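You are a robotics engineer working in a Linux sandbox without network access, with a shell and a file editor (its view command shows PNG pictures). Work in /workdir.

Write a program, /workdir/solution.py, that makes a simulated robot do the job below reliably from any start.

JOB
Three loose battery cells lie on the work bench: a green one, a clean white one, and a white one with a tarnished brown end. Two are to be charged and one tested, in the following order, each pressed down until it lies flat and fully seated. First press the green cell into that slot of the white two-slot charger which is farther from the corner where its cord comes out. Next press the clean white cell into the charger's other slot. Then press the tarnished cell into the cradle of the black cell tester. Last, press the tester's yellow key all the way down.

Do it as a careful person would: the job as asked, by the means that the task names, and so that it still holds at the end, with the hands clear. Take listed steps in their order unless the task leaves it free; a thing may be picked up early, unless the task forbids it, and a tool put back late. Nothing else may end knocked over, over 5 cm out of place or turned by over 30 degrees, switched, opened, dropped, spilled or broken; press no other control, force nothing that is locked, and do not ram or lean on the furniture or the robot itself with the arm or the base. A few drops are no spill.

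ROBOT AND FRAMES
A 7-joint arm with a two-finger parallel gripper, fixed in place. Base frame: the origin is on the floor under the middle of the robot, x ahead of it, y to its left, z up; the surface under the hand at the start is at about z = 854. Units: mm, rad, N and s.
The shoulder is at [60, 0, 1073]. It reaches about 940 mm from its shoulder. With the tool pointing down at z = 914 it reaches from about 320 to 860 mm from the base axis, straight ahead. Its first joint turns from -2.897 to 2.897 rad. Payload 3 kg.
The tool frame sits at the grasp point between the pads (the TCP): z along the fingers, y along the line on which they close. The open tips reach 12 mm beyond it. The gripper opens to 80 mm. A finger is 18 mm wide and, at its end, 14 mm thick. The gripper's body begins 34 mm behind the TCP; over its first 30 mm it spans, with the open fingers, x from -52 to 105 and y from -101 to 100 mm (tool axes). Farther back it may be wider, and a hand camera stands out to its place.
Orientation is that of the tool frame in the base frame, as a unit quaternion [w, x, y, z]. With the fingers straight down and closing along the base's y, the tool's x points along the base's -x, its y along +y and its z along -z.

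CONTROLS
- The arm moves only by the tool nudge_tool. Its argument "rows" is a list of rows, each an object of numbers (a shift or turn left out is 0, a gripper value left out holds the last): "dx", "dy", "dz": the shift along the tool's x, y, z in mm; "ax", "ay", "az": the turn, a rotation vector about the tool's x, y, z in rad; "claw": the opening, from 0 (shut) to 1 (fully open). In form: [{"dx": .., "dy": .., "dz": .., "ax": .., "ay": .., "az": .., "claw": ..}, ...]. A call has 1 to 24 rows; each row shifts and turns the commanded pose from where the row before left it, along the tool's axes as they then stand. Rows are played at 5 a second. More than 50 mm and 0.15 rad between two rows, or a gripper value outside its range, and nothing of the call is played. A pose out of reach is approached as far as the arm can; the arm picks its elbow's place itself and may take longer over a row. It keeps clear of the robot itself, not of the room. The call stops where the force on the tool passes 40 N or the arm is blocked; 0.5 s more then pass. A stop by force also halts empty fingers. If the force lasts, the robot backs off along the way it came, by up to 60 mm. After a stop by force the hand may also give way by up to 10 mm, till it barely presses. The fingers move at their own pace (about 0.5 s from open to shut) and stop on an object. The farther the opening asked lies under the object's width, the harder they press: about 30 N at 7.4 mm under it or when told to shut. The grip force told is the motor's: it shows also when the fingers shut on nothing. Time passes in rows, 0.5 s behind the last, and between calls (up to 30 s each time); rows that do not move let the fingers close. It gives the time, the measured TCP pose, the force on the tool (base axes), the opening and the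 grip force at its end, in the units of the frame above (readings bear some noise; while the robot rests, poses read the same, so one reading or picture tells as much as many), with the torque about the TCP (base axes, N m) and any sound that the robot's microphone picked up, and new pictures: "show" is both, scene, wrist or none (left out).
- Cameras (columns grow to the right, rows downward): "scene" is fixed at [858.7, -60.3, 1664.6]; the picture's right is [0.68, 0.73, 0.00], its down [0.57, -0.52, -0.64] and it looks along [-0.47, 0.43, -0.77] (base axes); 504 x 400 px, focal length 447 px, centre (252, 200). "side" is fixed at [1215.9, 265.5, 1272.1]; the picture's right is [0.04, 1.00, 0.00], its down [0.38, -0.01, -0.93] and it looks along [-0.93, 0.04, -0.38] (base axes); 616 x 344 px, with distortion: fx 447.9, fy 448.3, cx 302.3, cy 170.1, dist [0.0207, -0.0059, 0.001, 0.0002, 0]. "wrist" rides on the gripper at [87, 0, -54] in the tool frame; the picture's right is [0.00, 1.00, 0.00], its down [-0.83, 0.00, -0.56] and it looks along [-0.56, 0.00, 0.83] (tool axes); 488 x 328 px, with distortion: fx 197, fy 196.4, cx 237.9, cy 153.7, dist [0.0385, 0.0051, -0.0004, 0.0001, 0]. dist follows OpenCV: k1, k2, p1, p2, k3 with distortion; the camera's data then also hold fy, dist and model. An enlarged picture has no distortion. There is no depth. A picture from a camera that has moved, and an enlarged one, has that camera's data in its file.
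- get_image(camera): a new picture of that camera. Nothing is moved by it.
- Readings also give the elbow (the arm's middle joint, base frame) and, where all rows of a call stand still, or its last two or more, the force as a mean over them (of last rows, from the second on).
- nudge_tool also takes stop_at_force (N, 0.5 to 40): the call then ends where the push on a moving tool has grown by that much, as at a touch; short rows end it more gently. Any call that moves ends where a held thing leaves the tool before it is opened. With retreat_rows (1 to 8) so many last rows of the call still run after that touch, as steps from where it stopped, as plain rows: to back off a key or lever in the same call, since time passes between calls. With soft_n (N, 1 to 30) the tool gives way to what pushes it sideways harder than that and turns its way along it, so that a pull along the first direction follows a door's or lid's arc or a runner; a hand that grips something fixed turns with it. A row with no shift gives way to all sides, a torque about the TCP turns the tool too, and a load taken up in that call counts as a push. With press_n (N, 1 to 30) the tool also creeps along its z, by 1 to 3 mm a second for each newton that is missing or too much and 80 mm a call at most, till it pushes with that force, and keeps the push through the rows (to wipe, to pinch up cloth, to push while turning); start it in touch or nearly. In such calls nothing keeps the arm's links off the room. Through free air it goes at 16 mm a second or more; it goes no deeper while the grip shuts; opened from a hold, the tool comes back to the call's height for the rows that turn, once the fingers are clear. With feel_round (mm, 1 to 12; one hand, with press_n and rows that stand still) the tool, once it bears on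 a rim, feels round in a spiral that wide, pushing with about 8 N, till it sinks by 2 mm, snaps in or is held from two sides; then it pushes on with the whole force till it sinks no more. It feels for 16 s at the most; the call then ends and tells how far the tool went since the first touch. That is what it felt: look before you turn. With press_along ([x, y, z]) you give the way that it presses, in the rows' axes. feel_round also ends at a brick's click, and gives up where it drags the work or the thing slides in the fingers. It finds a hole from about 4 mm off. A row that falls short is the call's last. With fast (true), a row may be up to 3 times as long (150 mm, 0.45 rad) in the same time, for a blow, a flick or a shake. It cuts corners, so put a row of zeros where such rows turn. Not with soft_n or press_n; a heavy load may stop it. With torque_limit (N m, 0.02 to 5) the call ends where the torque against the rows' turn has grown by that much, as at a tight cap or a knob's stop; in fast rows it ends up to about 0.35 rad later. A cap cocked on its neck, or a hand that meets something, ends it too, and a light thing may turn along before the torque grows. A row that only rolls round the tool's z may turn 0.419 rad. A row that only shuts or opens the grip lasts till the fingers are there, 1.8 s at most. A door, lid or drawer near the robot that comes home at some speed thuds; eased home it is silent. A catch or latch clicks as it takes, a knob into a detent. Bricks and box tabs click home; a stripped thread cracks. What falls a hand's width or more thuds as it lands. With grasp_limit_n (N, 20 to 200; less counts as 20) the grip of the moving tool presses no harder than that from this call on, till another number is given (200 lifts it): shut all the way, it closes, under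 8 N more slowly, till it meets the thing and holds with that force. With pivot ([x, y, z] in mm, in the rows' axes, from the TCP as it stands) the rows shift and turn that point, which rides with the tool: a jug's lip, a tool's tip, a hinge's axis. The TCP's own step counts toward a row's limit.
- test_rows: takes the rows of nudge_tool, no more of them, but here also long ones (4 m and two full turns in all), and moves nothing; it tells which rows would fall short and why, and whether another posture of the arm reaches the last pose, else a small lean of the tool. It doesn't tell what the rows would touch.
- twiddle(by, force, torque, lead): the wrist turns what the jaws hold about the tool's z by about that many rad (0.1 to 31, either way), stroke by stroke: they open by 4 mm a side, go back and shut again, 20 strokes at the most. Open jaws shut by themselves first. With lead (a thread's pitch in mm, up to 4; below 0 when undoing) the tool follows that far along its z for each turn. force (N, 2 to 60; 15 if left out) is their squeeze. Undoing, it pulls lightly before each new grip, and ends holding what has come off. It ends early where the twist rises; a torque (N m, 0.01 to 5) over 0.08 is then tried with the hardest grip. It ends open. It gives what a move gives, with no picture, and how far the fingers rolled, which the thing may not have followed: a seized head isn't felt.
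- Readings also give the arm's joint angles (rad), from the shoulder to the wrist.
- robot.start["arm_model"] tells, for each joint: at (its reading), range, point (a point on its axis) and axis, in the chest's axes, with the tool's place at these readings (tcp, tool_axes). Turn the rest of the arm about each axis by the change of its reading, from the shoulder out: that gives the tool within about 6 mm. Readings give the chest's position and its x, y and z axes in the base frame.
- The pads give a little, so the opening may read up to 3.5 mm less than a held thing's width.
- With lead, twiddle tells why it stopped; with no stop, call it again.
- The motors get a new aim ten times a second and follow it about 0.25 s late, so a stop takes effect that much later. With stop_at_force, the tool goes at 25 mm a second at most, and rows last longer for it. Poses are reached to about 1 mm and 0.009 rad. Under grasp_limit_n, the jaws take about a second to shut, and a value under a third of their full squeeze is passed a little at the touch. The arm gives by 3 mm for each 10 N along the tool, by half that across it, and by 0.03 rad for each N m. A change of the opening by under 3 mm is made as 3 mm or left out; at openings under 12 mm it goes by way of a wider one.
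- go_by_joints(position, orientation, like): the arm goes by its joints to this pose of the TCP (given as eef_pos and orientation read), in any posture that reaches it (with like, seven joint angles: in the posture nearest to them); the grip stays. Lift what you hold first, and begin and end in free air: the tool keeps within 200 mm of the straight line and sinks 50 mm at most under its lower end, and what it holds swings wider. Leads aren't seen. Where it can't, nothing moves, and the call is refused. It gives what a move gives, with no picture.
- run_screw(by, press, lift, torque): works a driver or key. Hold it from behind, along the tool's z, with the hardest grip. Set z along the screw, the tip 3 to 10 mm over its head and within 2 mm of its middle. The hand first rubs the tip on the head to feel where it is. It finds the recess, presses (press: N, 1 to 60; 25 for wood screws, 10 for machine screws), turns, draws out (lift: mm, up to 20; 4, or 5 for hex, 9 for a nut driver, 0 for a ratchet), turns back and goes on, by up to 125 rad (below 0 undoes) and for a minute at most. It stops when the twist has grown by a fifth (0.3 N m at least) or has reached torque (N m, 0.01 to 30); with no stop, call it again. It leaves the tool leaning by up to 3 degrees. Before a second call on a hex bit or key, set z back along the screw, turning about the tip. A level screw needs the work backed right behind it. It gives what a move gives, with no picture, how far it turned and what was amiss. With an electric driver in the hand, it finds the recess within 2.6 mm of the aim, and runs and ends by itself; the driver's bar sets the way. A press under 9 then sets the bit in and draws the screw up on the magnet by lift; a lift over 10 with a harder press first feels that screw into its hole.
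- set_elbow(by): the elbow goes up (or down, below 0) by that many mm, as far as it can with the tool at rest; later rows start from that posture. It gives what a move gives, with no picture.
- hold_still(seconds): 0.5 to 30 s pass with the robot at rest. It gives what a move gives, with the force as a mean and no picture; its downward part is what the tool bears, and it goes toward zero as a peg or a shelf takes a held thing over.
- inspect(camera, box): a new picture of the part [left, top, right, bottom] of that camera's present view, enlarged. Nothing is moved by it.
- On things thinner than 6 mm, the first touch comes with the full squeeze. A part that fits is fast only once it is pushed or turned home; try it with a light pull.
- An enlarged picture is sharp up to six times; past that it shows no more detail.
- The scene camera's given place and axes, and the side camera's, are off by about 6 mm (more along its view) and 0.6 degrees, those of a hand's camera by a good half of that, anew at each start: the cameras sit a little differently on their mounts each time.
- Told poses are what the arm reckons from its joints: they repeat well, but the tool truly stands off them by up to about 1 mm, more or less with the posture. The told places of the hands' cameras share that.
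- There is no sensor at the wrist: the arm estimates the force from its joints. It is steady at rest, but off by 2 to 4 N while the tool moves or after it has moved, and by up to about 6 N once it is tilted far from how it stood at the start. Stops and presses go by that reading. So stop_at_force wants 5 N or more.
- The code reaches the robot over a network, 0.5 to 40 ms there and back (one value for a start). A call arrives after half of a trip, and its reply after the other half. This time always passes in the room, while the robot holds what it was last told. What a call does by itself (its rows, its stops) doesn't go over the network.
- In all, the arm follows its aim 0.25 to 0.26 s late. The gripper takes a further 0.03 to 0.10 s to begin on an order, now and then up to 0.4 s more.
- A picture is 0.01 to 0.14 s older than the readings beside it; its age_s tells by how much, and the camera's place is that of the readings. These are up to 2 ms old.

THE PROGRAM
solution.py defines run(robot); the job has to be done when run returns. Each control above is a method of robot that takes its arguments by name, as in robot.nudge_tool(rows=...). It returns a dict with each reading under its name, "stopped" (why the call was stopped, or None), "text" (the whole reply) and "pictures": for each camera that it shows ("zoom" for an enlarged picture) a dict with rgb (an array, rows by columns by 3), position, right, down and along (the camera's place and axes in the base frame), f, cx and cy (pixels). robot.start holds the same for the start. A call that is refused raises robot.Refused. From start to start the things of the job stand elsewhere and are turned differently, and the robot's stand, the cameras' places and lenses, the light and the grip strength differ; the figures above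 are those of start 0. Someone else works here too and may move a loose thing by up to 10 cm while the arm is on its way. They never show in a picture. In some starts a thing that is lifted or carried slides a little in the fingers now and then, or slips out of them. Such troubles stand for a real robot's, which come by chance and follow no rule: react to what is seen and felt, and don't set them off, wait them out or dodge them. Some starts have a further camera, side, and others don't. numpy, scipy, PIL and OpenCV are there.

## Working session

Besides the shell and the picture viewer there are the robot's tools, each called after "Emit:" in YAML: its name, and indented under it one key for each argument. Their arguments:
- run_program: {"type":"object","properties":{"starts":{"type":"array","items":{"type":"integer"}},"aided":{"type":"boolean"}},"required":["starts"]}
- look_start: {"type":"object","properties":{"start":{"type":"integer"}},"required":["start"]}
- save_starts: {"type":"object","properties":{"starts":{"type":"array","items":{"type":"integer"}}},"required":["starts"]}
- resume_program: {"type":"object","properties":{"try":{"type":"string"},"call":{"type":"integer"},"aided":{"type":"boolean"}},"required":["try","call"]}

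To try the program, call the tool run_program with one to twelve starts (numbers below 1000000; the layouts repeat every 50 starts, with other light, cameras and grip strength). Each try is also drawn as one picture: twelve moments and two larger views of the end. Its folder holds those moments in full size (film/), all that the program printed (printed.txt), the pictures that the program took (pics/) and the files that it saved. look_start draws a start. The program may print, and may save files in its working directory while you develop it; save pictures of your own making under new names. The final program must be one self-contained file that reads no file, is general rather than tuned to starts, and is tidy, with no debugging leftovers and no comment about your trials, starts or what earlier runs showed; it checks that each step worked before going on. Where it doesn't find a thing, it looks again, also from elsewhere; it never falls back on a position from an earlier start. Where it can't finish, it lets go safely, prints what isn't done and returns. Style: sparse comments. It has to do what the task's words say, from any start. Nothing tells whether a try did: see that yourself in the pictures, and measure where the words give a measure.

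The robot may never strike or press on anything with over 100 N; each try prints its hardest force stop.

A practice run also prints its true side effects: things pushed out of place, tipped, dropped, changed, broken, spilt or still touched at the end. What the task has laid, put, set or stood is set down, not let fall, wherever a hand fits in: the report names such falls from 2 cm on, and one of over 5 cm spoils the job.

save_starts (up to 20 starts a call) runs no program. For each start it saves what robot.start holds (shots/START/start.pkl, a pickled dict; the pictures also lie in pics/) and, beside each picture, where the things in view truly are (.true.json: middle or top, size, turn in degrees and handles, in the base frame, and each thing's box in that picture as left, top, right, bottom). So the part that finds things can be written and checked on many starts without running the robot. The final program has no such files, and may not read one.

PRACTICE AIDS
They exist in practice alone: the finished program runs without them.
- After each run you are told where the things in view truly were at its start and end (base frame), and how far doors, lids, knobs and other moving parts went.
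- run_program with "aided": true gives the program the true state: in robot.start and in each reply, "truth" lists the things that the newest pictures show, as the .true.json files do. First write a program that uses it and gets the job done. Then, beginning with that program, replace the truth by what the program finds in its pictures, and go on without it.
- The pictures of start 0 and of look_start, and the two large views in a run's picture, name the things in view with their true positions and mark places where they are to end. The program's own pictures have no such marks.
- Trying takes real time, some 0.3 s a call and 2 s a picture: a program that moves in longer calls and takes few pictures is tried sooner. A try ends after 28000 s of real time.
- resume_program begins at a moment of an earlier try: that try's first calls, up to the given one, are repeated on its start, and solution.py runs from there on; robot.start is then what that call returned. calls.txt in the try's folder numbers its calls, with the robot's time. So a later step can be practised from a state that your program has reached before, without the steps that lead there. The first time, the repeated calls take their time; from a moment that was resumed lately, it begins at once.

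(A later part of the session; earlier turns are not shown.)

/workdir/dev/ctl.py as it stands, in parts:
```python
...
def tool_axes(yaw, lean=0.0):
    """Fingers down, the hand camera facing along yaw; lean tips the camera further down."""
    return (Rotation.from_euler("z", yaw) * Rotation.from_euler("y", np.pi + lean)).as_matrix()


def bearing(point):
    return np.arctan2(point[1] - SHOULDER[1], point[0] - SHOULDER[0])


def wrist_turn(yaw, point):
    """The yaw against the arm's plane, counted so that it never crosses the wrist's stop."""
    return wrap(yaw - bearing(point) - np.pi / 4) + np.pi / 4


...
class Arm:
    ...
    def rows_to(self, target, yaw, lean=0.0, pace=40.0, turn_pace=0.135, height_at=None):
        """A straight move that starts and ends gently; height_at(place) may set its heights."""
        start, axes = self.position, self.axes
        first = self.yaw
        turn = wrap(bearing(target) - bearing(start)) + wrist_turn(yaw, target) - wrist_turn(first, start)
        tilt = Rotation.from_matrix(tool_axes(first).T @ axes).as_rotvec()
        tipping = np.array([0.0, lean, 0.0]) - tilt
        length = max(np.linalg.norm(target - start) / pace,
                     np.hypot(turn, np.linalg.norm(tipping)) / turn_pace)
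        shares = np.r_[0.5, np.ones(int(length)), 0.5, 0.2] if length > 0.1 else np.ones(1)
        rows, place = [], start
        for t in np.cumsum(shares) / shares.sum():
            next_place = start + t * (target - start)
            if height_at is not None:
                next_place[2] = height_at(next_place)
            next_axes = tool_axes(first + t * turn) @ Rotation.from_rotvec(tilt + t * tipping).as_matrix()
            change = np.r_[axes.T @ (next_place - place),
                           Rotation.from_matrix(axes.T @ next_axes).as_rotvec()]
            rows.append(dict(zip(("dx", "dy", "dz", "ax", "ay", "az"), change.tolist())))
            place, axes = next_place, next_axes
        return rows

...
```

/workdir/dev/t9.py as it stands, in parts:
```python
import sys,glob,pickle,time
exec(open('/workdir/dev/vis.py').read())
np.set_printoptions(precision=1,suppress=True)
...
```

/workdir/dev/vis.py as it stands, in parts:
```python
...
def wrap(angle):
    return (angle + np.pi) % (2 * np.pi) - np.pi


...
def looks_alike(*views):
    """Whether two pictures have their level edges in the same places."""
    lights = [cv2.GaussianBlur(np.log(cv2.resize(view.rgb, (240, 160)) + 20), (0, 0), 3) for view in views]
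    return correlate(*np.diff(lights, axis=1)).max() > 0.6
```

Emit:
run_program:
  starts: [14,17,19,20]
  aided: true

```text
start 14: the program ran to its end; ended at 316 s after 352 calls; force stops 0; side effects: none; picture: runs/036_start14/film.png
truly, at the start (base frame, mm): rechargeable cell middle [340.0, 268.0, 849.0], turned -30.0 degrees; front charger bay top [479.0, 491.0, 868.0], turned -44.0 degrees; rechargeable cell middle [413.0, 207.0, 849.0], turned -60.0 degrees; back charger bay top [514.0, 528.0, 868.0], turned -44.0 degrees; tarnished cell middle [606.0, 120.0, 849.0], turned -32.0 degrees; tester cradle top [614.0, 328.0, 864.0], turned -44.0 degrees; cell tester test key middle [679.0, 349.0, 871.0], slid to -0.0 (shut 0.0, open 5.0); cell tester middle [641.0, 357.0, 862.0], turned -44.0 degrees; stick lighter trigger middle [754.0, 193.0, 871.0], slid to -0.0 (shut 0.0, open 5.0); stick lighter middle [772.0, 176.0, 853.0], turned -44.0 degrees
truly, at the end (base frame, mm): rechargeable cell middle [480.0, 491.0, 875.0], turned -44.0 degrees; front charger bay top [480.0, 492.0, 868.0], turned -44.0 degrees; rechargeable cell middle [514.0, 527.0, 875.0], turned -44.0 degrees; back charger bay top [515.0, 528.0, 868.0], turned -44.0 degrees; tarnished cell middle [613.0, 328.0, 871.0], turned -44.0 degrees; tester cradle top [613.0, 328.0, 864.0], turned -44.0 degrees; cell tester test key middle [678.0, 348.0, 871.0], slid to -0.0 (shut 0.0, open 5.0); cell tester middle [641.0, 357.0, 862.0], turned -44.0 degrees; stick lighter middle [772.0, 176.0, 853.0], turned -44.0 degrees; stick lighter trigger middle [754.0, 193.0, 871.0], slid to -0.0 (shut 0.0, open 5.0); candle snuffer middle [830.0, 231.0, 858.0], turned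 -44.0 degrees; cell tray middle [758.0, 522.0, 850.0], turned -44.0 degrees; cell charger middle [511.0, 510.0, 864.0], turned -44.0 degrees; lantern door middle [848.0, 610.0, 933.0], turned to 0.0 degrees (shut 0.0, open 120.0); wind-up lamp middle [1031.0, 344.0, 985.0], turned -44.0 degrees; lantern door middle [725.0, 728.0, 933.0], turned to 0.0 degrees (shut 0.0, open 120.0)
truly, parts that move: cell tester test key slides from 0 (shut) to 5 (open) mm: -0 at the start, -0 to 5 on the way, -0 at the end; stick lighter trigger slides from 0 (shut) to 5 (open) mm: -0 at the start, -0 to -0 on the way, -0 at the end; lantern door turns from 0 (shut) to 120 (open) degrees: 0 at the start, 0 to 0 on the way, 0 at the end; lantern door turns from 0 (shut) to 120 (open) degrees: 0 at the start, 0 to 0 on the way, 0 at the end; wind-up lamp crank turns from 0 (shut) to 360 (open) degrees: -0 at the start, -0 to -0 on the way, -0 at the end; left work bench drawer slides from 0 (shut) to 320 (open) mm: 0 at the start, 0 to 0 on the way, 0 at the end; lantern door turns from 0 (shut) to 120 (open) degrees: 0 at the start, 0 to 0 on the way, 0 at the end

start 17: the program ran to its end; ended at 262 s after 294 calls; force stops 0; side effects: none; picture: runs/036_start17/film.png
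truly, at the start (base frame, mm): rechargeable cell middle [139.0, 445.0, 862.0], turned 6.0 degrees; front charger bay top [445.0, 475.0, 881.0], turned -40.0 degrees; rechargeable cell middle [405.0, 198.0, 862.0], turned 91.0 degrees; back charger bay top [477.0, 513.0, 881.0], turned -40.0 degrees; tarnished cell middle [501.0, 75.0, 862.0], turned 27.0 degrees; tester cradle top [590.0, 321.0, 877.0], turned -40.0 degrees; cell tester test key middle [654.0, 346.0, 884.0], slid to -0.0 (shut 0.0, open 5.0); cell charger middle [475.0, 496.0, 877.0], turned -40.0 degrees; cell charger plug middle [411.0, 808.0, 975.0], turned -40.0 degrees
truly, at the end (base frame, mm): rechargeable cell middle [446.0, 476.0, 888.0], turned -40.0 degrees; front charger bay top [445.0, 475.0, 881.0], turned -40.0 degrees; rechargeable cell middle [477.0, 513.0, 888.0], turned -40.0 degrees; back charger bay top [477.0, 513.0, 881.0], turned -40.0 degrees; tarnished cell middle [591.0, 322.0, 884.0], turned -40.0 degrees; tester cradle top [591.0, 321.0, 877.0], turned -40.0 degrees; cell tester test key middle [654.0, 346.0, 884.0], slid to -0.0 (shut 0.0, open 5.0); cell tester middle [616.0, 352.0, 875.0], turned -40.0 degrees; stick lighter middle [759.0, 180.0, 866.0], turned -40.0 degrees; stick lighter trigger middle [740.0, 196.0, 884.0], slid to -0.0 (shut 0.0, open 5.0); candle snuffer middle [813.0, 239.0, 871.0], turned -40.0 degrees; cell tray middle [721.0, 524.0, 863.0], turned -40.0 degrees; cell charger middle [475.0, 495.0, 877.0], turned -40.0 degrees; wind-up lamp crank middle [935.0, 281.0, 910.0], turned to -0.0 degrees (shut 0.0, open 360.0); lantern door middle [805.0, 619.0, 946.0], turned to 0.0 degrees (shut 0.0, open 120.0); wind-up lamp middle [1005.0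, 365.0, 997.0], turned -40.0 degrees
truly, parts that move: cell tester test key slides from 0 (shut) to 5 (open) mm: -0 at the start, -0 to 5 on the way, -0 at the end; lantern door turns from 0 (shut) to 120 (open) degrees: 0 at the start, 0 to 0 on the way, 0 at the end; lantern door turns from 0 (shut) to 120 (open) degrees: 0 at the start, 0 to 0 on the way, 0 at the end; left work bench drawer slides from 0 (shut) to 320 (open) mm: 0 at the start, 0 to 0 on the way, 0 at the end; stick lighter trigger slides from 0 (shut) to 5 (open) mm: -0 at the start, -0 to -0 on the way, -0 at the end; wind-up lamp crank turns from 0 (shut) to 360 (open) degrees: -0 at the start, -0 to -0 on the way, -0 at the end; lantern door turns from 0 (shut) to 120 (open) degrees: 0 at the start, 0 to 0 on the way, 0 at the end; middle work bench drawer slides from 0 (shut) to 320 (open) mm: 0 at the start, 0 to 0 on the way, 0 at the end

start 19: the program ran to its end; ended at 353 s after 372 calls; force stops 0; side effects: none; picture: runs/036_start19/film.png
truly, at the start (base frame, mm): rechargeable cell middle [118.0, 487.0, 862.0], turned 52.0 degrees; front charger bay top [463.0, 538.0, 881.0], turned -42.0 degrees; rechargeable cell middle [331.0, 361.0, 862.0], turned -116.0 degrees; back charger bay top [497.0, 575.0, 881.0], turned -42.0 degrees; tarnished cell middle [579.0, 298.0, 862.0], turned 24.0 degrees; tester cradle top [602.0, 379.0, 877.0], turned -42.0 degrees; cell tester test key middle [667.0, 401.0, 884.0], slid to -0.0 (shut 0.0, open 5.0); cell charger middle [494.0, 558.0, 877.0], turned -42.0 degrees; left work bench drawer middle [320.0, 421.0, 744.0], slid to 0.0 (shut 0.0, open 320.0); cell charger cord middle [443.0, 759.0, 870.0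]; cell tester middle [629.0, 408.0, 875.0], turned -42.0 degrees; cell charger plug middle [443.0, 872.0, 975.0], turned -42.0 degrees
truly, at the end (base frame, mm): rechargeable cell middle [464.0, 539.0, 888.0], turned -42.0 degrees; front charger bay top [464.0, 539.0, 881.0], turned -42.0 degrees; rechargeable cell middle [498.0, 576.0, 888.0], turned -42.0 degrees; back charger bay top [497.0, 576.0, 881.0], turned -42.0 degrees; tarnished cell middle [601.0, 379.0, 884.0], turned -42.0 degrees; tester cradle top [601.0, 378.0, 877.0], turned -42.0 degrees; cell tester test key middle [665.0, 400.0, 885.0], slid to -0.0 (shut 0.0, open 5.0); cell tester middle [628.0, 408.0, 875.0], turned -42.0 degrees; stick lighter middle [765.0, 231.0, 866.0], turned -42.0 degrees; stick lighter trigger middle [746.0, 247.0, 884.0], slid to -0.0 (shut 0.0, open 5.0); candle snuffer middle [821.0, 287.0, 872.0], turned -42.0 degrees; cell tray middle [741.0, 576.0, 863.0], turned -42.0 degrees; cell charger middle [495.0, 558.0, 877.0], turned -42.0 degrees; wind-up lamp crank middle [945.0, 324.0, 911.0], turned to -0.0 degrees (shut 0.0, open 360.0); lantern door middle [828.0, 667.0, 946.0], turned to 0.0 degrees (shut 0.0, open 120.0); wind-up lamp middle [1018.0, 405.0, 998.0], turned -42.0 degrees
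truly, parts that move: cell tester test key slides from 0 (shut) to 5 (open) mm: -0 at the start, -0 to 5 on the way, -0 at the end; left work bench drawer slides from 0 (shut) to 320 (open) mm: 0 at the start, 0 to 0 on the way, 0 at the end; lantern door turns from 0 (shut) to 120 (open) degrees: 0 at the start, 0 to 0 on the way, 0 at the end; lantern door turns from 0 (shut) to 120 (open) degrees: 0 at the start, 0 to 0 on the way, 0 at the end; stick lighter trigger slides from 0 (shut) to 5 (open) mm: -0 at the start, -0 to -0 on the way, -0 at the end; wind-up lamp crank turns from 0 (shut) to 360 (open) degrees: -0 at the start, -0 to -0 on the way, -0 at the end; lantern door turns from 0 (shut) to 120 (open) degrees: 0 at the start, 0 to 0 on the way, 0 at the end

start 20: the program ran to its end; ended at 259 s after 266 calls; force stops 0; side effects: none; picture: runs/036_start20/film.png
truly, at the start (base frame, mm): rechargeable cell middle [358.0, 231.0, 857.0], turned 64.0 degrees; front charger bay top [523.0, 459.0, 876.0], turned -48.0 degrees; rechargeable cell middle [514.0, 291.0, 857.0], turned 107.0 degrees; back charger bay top [560.0, 493.0, 876.0], turned -48.0 degrees; tarnished cell middle [700.0, 173.0, 857.0], turned 136.0 degrees; tester cradle top [647.0, 287.0, 872.0], turned -48.0 degrees; cell tester test key middle [713.0, 303.0, 879.0], slid to -0.0 (shut 0.0, open 5.0); cell charger middle [556.0, 475.0, 872.0], turned -48.0 degrees; cell tester middle [676.0, 314.0, 870.0], turned -48.0 degrees; left work bench drawer middle [370.0, 355.0, 739.0], slid to 0.0 (shut 0.0, open 320.0); stick lighter middle [795.0, 125.0, 861.0], turned -48.0 degrees; stick lighter trigger middle [778.0, 143.0, 879.0], slid to -0.0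 (shut 0.0, open 5.0)
truly, at the end (base frame, mm): rechargeable cell middle [525.0, 458.0, 883.0], turned -47.0 degrees; front charger bay top [524.0, 457.0, 876.0], turned -45.0 degrees; rechargeable cell middle [559.0, 493.0, 883.0], turned -46.0 degrees; back charger bay top [559.0, 493.0, 876.0], turned -45.0 degrees; tarnished cell middle [646.0, 288.0, 879.0], turned -47.0 degrees; tester cradle top [646.0, 288.0, 872.0], turned -48.0 degrees; cell tester test key middle [713.0, 304.0, 879.0], slid to -0.0 (shut 0.0, open 5.0); cell tester middle [676.0, 315.0, 870.0], turned -48.0 degrees; stick lighter middle [796.0, 125.0, 861.0], turned -48.0 degrees; stick lighter trigger middle [779.0, 144.0, 879.0], slid to -0.0 (shut 0.0, open 5.0); candle snuffer middle [856.0, 176.0, 866.0], turned -48.0 degrees; cell tray middle [804.0, 471.0, 858.0], turned -48.0 degrees; cell charger middle [556.0, 475.0, 872.0], turned -45.0 degrees; wind-up lamp crank middle [983.0, 202.0, 905.0], turned to -0.0 degrees (shut 0.0, open 360.0); lantern door middle [899.0, 554.0, 941.0], turned to 0.0 degrees (shut 0.0, open 120.0); lantern door middle [784.0, 679.0, 941.0], turned to 0.0 degrees (shut 0.0, open 120.0)
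truly, parts that move: cell tester test key slides from 0 (shut) to 5 (open) mm: -0 at the start, -0 to 5 on the way, -0 at the end; left work bench drawer slides from 0 (shut) to 320 (open) mm: 0 at the start, 0 to 0 on the way, 0 at the end; stick lighter trigger slides from 0 (shut) to 5 (open) mm: -0 at the start, -0 to -0 on the way, -0 at the end; lantern door turns from 0 (shut) to 120 (open) degrees: 0 at the start, 0 to 0 on the way, 0 at the end; lantern door turns from 0 (shut) to 120 (open) degrees: 0 at the start, 0 to 0 on the way, 0 at the end; wind-up lamp crank turns from 0 (shut) to 360 (open) degrees: -0 at the start, -0 to -0 on the way, -0 at the end; lantern door turns from 0 (shut) to 120 (open) degrees: 0 at the start, 0 to 0 on the way, 0 at the end; middle work bench drawer slides from 0 (shut) to 320 (open) mm: 0 at the start, 0 to 0 on the way, 0 at the end
```

```bash
cd /workdir && python3 dev/sum.py 036; grep -B1 "looks_alike" runs/036*/log.txt | cut -c1-20,60-190 | grep -v '^--'
```

```text
14  |854.9(5) h1.4,6.7 37.7(4) 33.9(10) 46.7(0)v-1.4 |887.0(6) 39.7(22)v-1.4 |856.5(-1) h1.6,6.8 37.9(5) 33.3(6) 39.6(16)v-1.4 |856.7(0) h-0.2,6.9 33.4(7) 30.2(7) 43.5(0)v0. |882.8(4) 35.9(15)v0. 30.0(20) 
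     slides [-0.3, 0.4, -0.2, 0.0, -0.4, 0.4] ['END [([868.0, 883.0], 2), ([868.0, 882.0], 1), ([864.0, 878.0], 0)]']
     INJ ('short', 7)
     Setback: the cell did not go home
     Setback: the green cell sticks in its slot
     INJ ('slide',)
     INJ ('short', 7)
     Setback: the cell did not go home
     Setback: the tarnished cell sticks in its slot
17  |867.1(5) h-0.2,7.1 37.9(2) 34.5(8) 39.7(18)v1.4 |868.3(0) h0.5,6.3 38.1(1) 34.0(10) 47.3(0)v0. |899.0(8) 39.6(18)v0. |868.2(0) h-0.7,6.4 34.0(1) 30.3(11) 35.7(19)v1.4 29.9(15) 
     slides [0.4, -0.4, 0.3, -0.4, -0.3, -0.1] ['END [([881.0, 895.0], 0), ([881.0, 895.0], 0), ([877.0, 891.0], 2)]']
     INJ ('slide',)
     INJ ('short', 7)
     Setback: the cell did not go home
     Setback: the white cell sticks in its slot
     INJ ('slide',)
19  |867.8(6) h7.1,6. 37.4(7) |870.8(7) |868.6(1) h-0.8,6.5 37.4(3) 33.5(8) 39.4(18)v0.7 |868.4(1) h6.2,5.8 37.2(8) |870.9(8) |869.2(0) h-0.4,6.5 38.0(6) 34.2(8) 39.4(19)v0.7 |868.7(0) h5.6,5.8 33.0(6) |871.7(5) |869.2(2) h0.5,6.9 34.0(1) 29.8(9) 35.2(16)v0.7 29.4(16) 
     slides [0.2, -8.0, -0.6, 0.2, 0.1, -8.9, 0.4, -0.5, 0.0, -8.7, -0.1, 0.2] ['END [([881.0, 895.0], 1), ([881.0, 895.0], 0), ([877.0, 891.0], 0)]']
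     INJ ('axial', 6)
     Setback: the cell does not enter level
     INJ ('axial', -6)
     Setback: the cell does not enter level
     INJ ('axial', 5)
     Setback: the cell does not enter level
20  |862.5(8) h-5.,6.8 37.8(2) 34.0(10) 39.7(16)v0. |864.0(0) h4.6,8.8 37.9(3) 33.3(10) 39.7(17)v0. |865.8(8) |863.2(1) |866.4(6) |862.6(1) h-0.2,5.9 33.3(0) 29.9(11) 35.7(17)v-1.4 29.8(18) 
     slides [-0.0, -0.0, 2.9, 0.2, -0.2, -0.1] ['END [([876.0, 890.0], 0), ([876.0, 890.0], 2), ([872.0, 886.0], 3)]']
     INJ ('axial', -5)
     INJ ('axial', 4)
     INJ ('axial', -6)
     Setback: the fingers did not get down beside the tarnished cell
     Setback: the tarnished cell has to be laid down for a better grip
runs/036_start14/logok 109.5 [475.8, 494.5, 891.9] [-0.8, 0.8, -2.0] 13.0 44.2 cell [4.7 0.2 4.9] t0 slot [479.0, 491.0] c[0. 0.] t[-4.7  0.3] 
runs/036_start14/log
runs/036_start14/logell/look 173.9 [512.8, 527.2, 895.9] [-0.3, 0.4, -2.5] 13.0 44.2 cell [ 1.  -0.7  6.9] t0 slot [515.0, 528.0] c[-0.  -1.4] t[-1.  -
runs/036_start14/log
runs/036_start14/logok 273.6 [607.9, 332.2, 887.8] [-0.9, -0.1, -2.6] 13.0 43.8 cell [5.9 0.2 6.8] t0 slot [612.0, 328.0] c[0. 0.] t[-5.9  0.2] 
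runs/036_start14/log
runs/036_start17/logll/look 70.9 [445.3, 473.7, 908.9] [1.1, 0.9, -3.5] 12.9 40.0 cell [-0.4 -0.   6.9] t0 slot [445.0, 474.0] c[0. 0.] t[ 0.4 -0. ] 
runs/036_start17/log
runs/036_start17/logok 164.9 [473.1, 516.6, 903.1] [0.9, 0.3, -4.4] 12.9 40.5 cell [5.3 0.3 5.1] t1 slot [477.0, 513.0] c[0. 0.] t[-5.3  0.3] 
runs/036_start17/log
runs/036_start17/logell/look 229.7 [589.0, 321.1, 905.8] [1.2, 1.9, -2.3] 12.9 39.4 cell [-0.  -0.1  5.8] t0 slot [589.0, 321.0] c[0. 0.] t[-0.1  0.1] 
runs/036_start17/log
runs/036_start19/logll/look 73.5 [463.9, 537.9, 909.8] [0.3, 0.0, 0.3] 12.9 23.1 cell [ 6.4 -0.3  3.8] t12 slot [463.0, 538.0] c[-5.6  0.3] t[0.7 0.5] 
runs/036_start19/log
runs/036_start19/logell/look 176.9 [496.8, 575.3, 909.2] [-0.1, -0.4, 0.9] 12.9 22.9 cell [6.  0.4 3.2] t12 slot [497.0, 575.0] c[ 5.6 -0.3] t[-0.3  0.
runs/036_start19/log
runs/036_start19/logell/look 274.8 [602.2, 377.9, 905.5] [1.0, -0.6, -0.3] 13.3 23.0 cell [ 5.2 -0.5  3.5] t13 slot [602.0, 379.0] c[-4.3 -1.2] t[ 0.9 
runs/036_start19/log
```

```bash
cd /workdir && python3 - <<'E'
p='dev/vis.py'; s=open(p).read()
s=s.replace('''    lights = [cv2.GaussianBlur(np.log(cv2.resize(view.rgb, (240, 160)) + 20), (0, 0), 3) for view in views]
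''','''    lights = [cv2.GaussianBlur(np.log(cv2.resize(view.rgb, (240, 160)) + 20), (0, 0), 3)
              for view in views]
''')
open(p,'w').write(s)
p='dev/ctl.py'; s=open(p).read()
s=s.replace('''        turn = wrap(bearing(target) - bearing(start)) + wrist_turn(yaw, target) - wrist_turn(first, start)
''','''        swing = wrap(bearing(target) - bearing(start))
        turn = swing + wrist_turn(yaw, target) - wrist_turn(first, start)
''')
s=s.replace('''            next_axes = tool_axes(first + t * turn) @ Rotation.from_rotvec(tilt + t * tipping).as_matrix()
''','''            tilted = Rotation.from_rotvec(tilt + t * tipping).as_matrix()
            next_axes = tool_axes(first + t * turn) @ tilted
''')
open(p,'w').write(s)
E
cat dev/vis.py dev/ctl.py > solution.py; cp solution.py dev/final_b.py; python3 -c "import runpy; runpy.run_path('solution.py')"; grep -nE "open\(|truth|pickle|print\(" solution.py; grep -n "#" solution.py
```

```text
1058:                print(f"Setback: {setback}")
1073:            print("Not done: " + ", ".join(name for name, _ in steps[done:]))
116:# ---------------------------------------------------------------- pictures
208:# ---------------------------------------------------------------- charger and tester
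231:    grain = np.random.default_rng(0).normal(0, 3, plan.rgb.shape)  # keeps blank areas from matching
303:# ---------------------------------------------------------------- cells
457:    edges = ((slope_y + 1j * slope_z) ** 2).mean(-1)  # squaring drops the sign of the contrast
475:# ---------------------------------------------------------------- arm
695:# ---------------------------------------------------------------- the job
721:        self.bench = NOMINAL_BENCH  # as the hand camera sees it
722:        self.site = None  # the charger's frame, as first measured
735:    # -------- looking
746:        if self.site is not None:  # tall things stand behind the devices
883:    # -------- handling
1040:    # -------- setbacks
```

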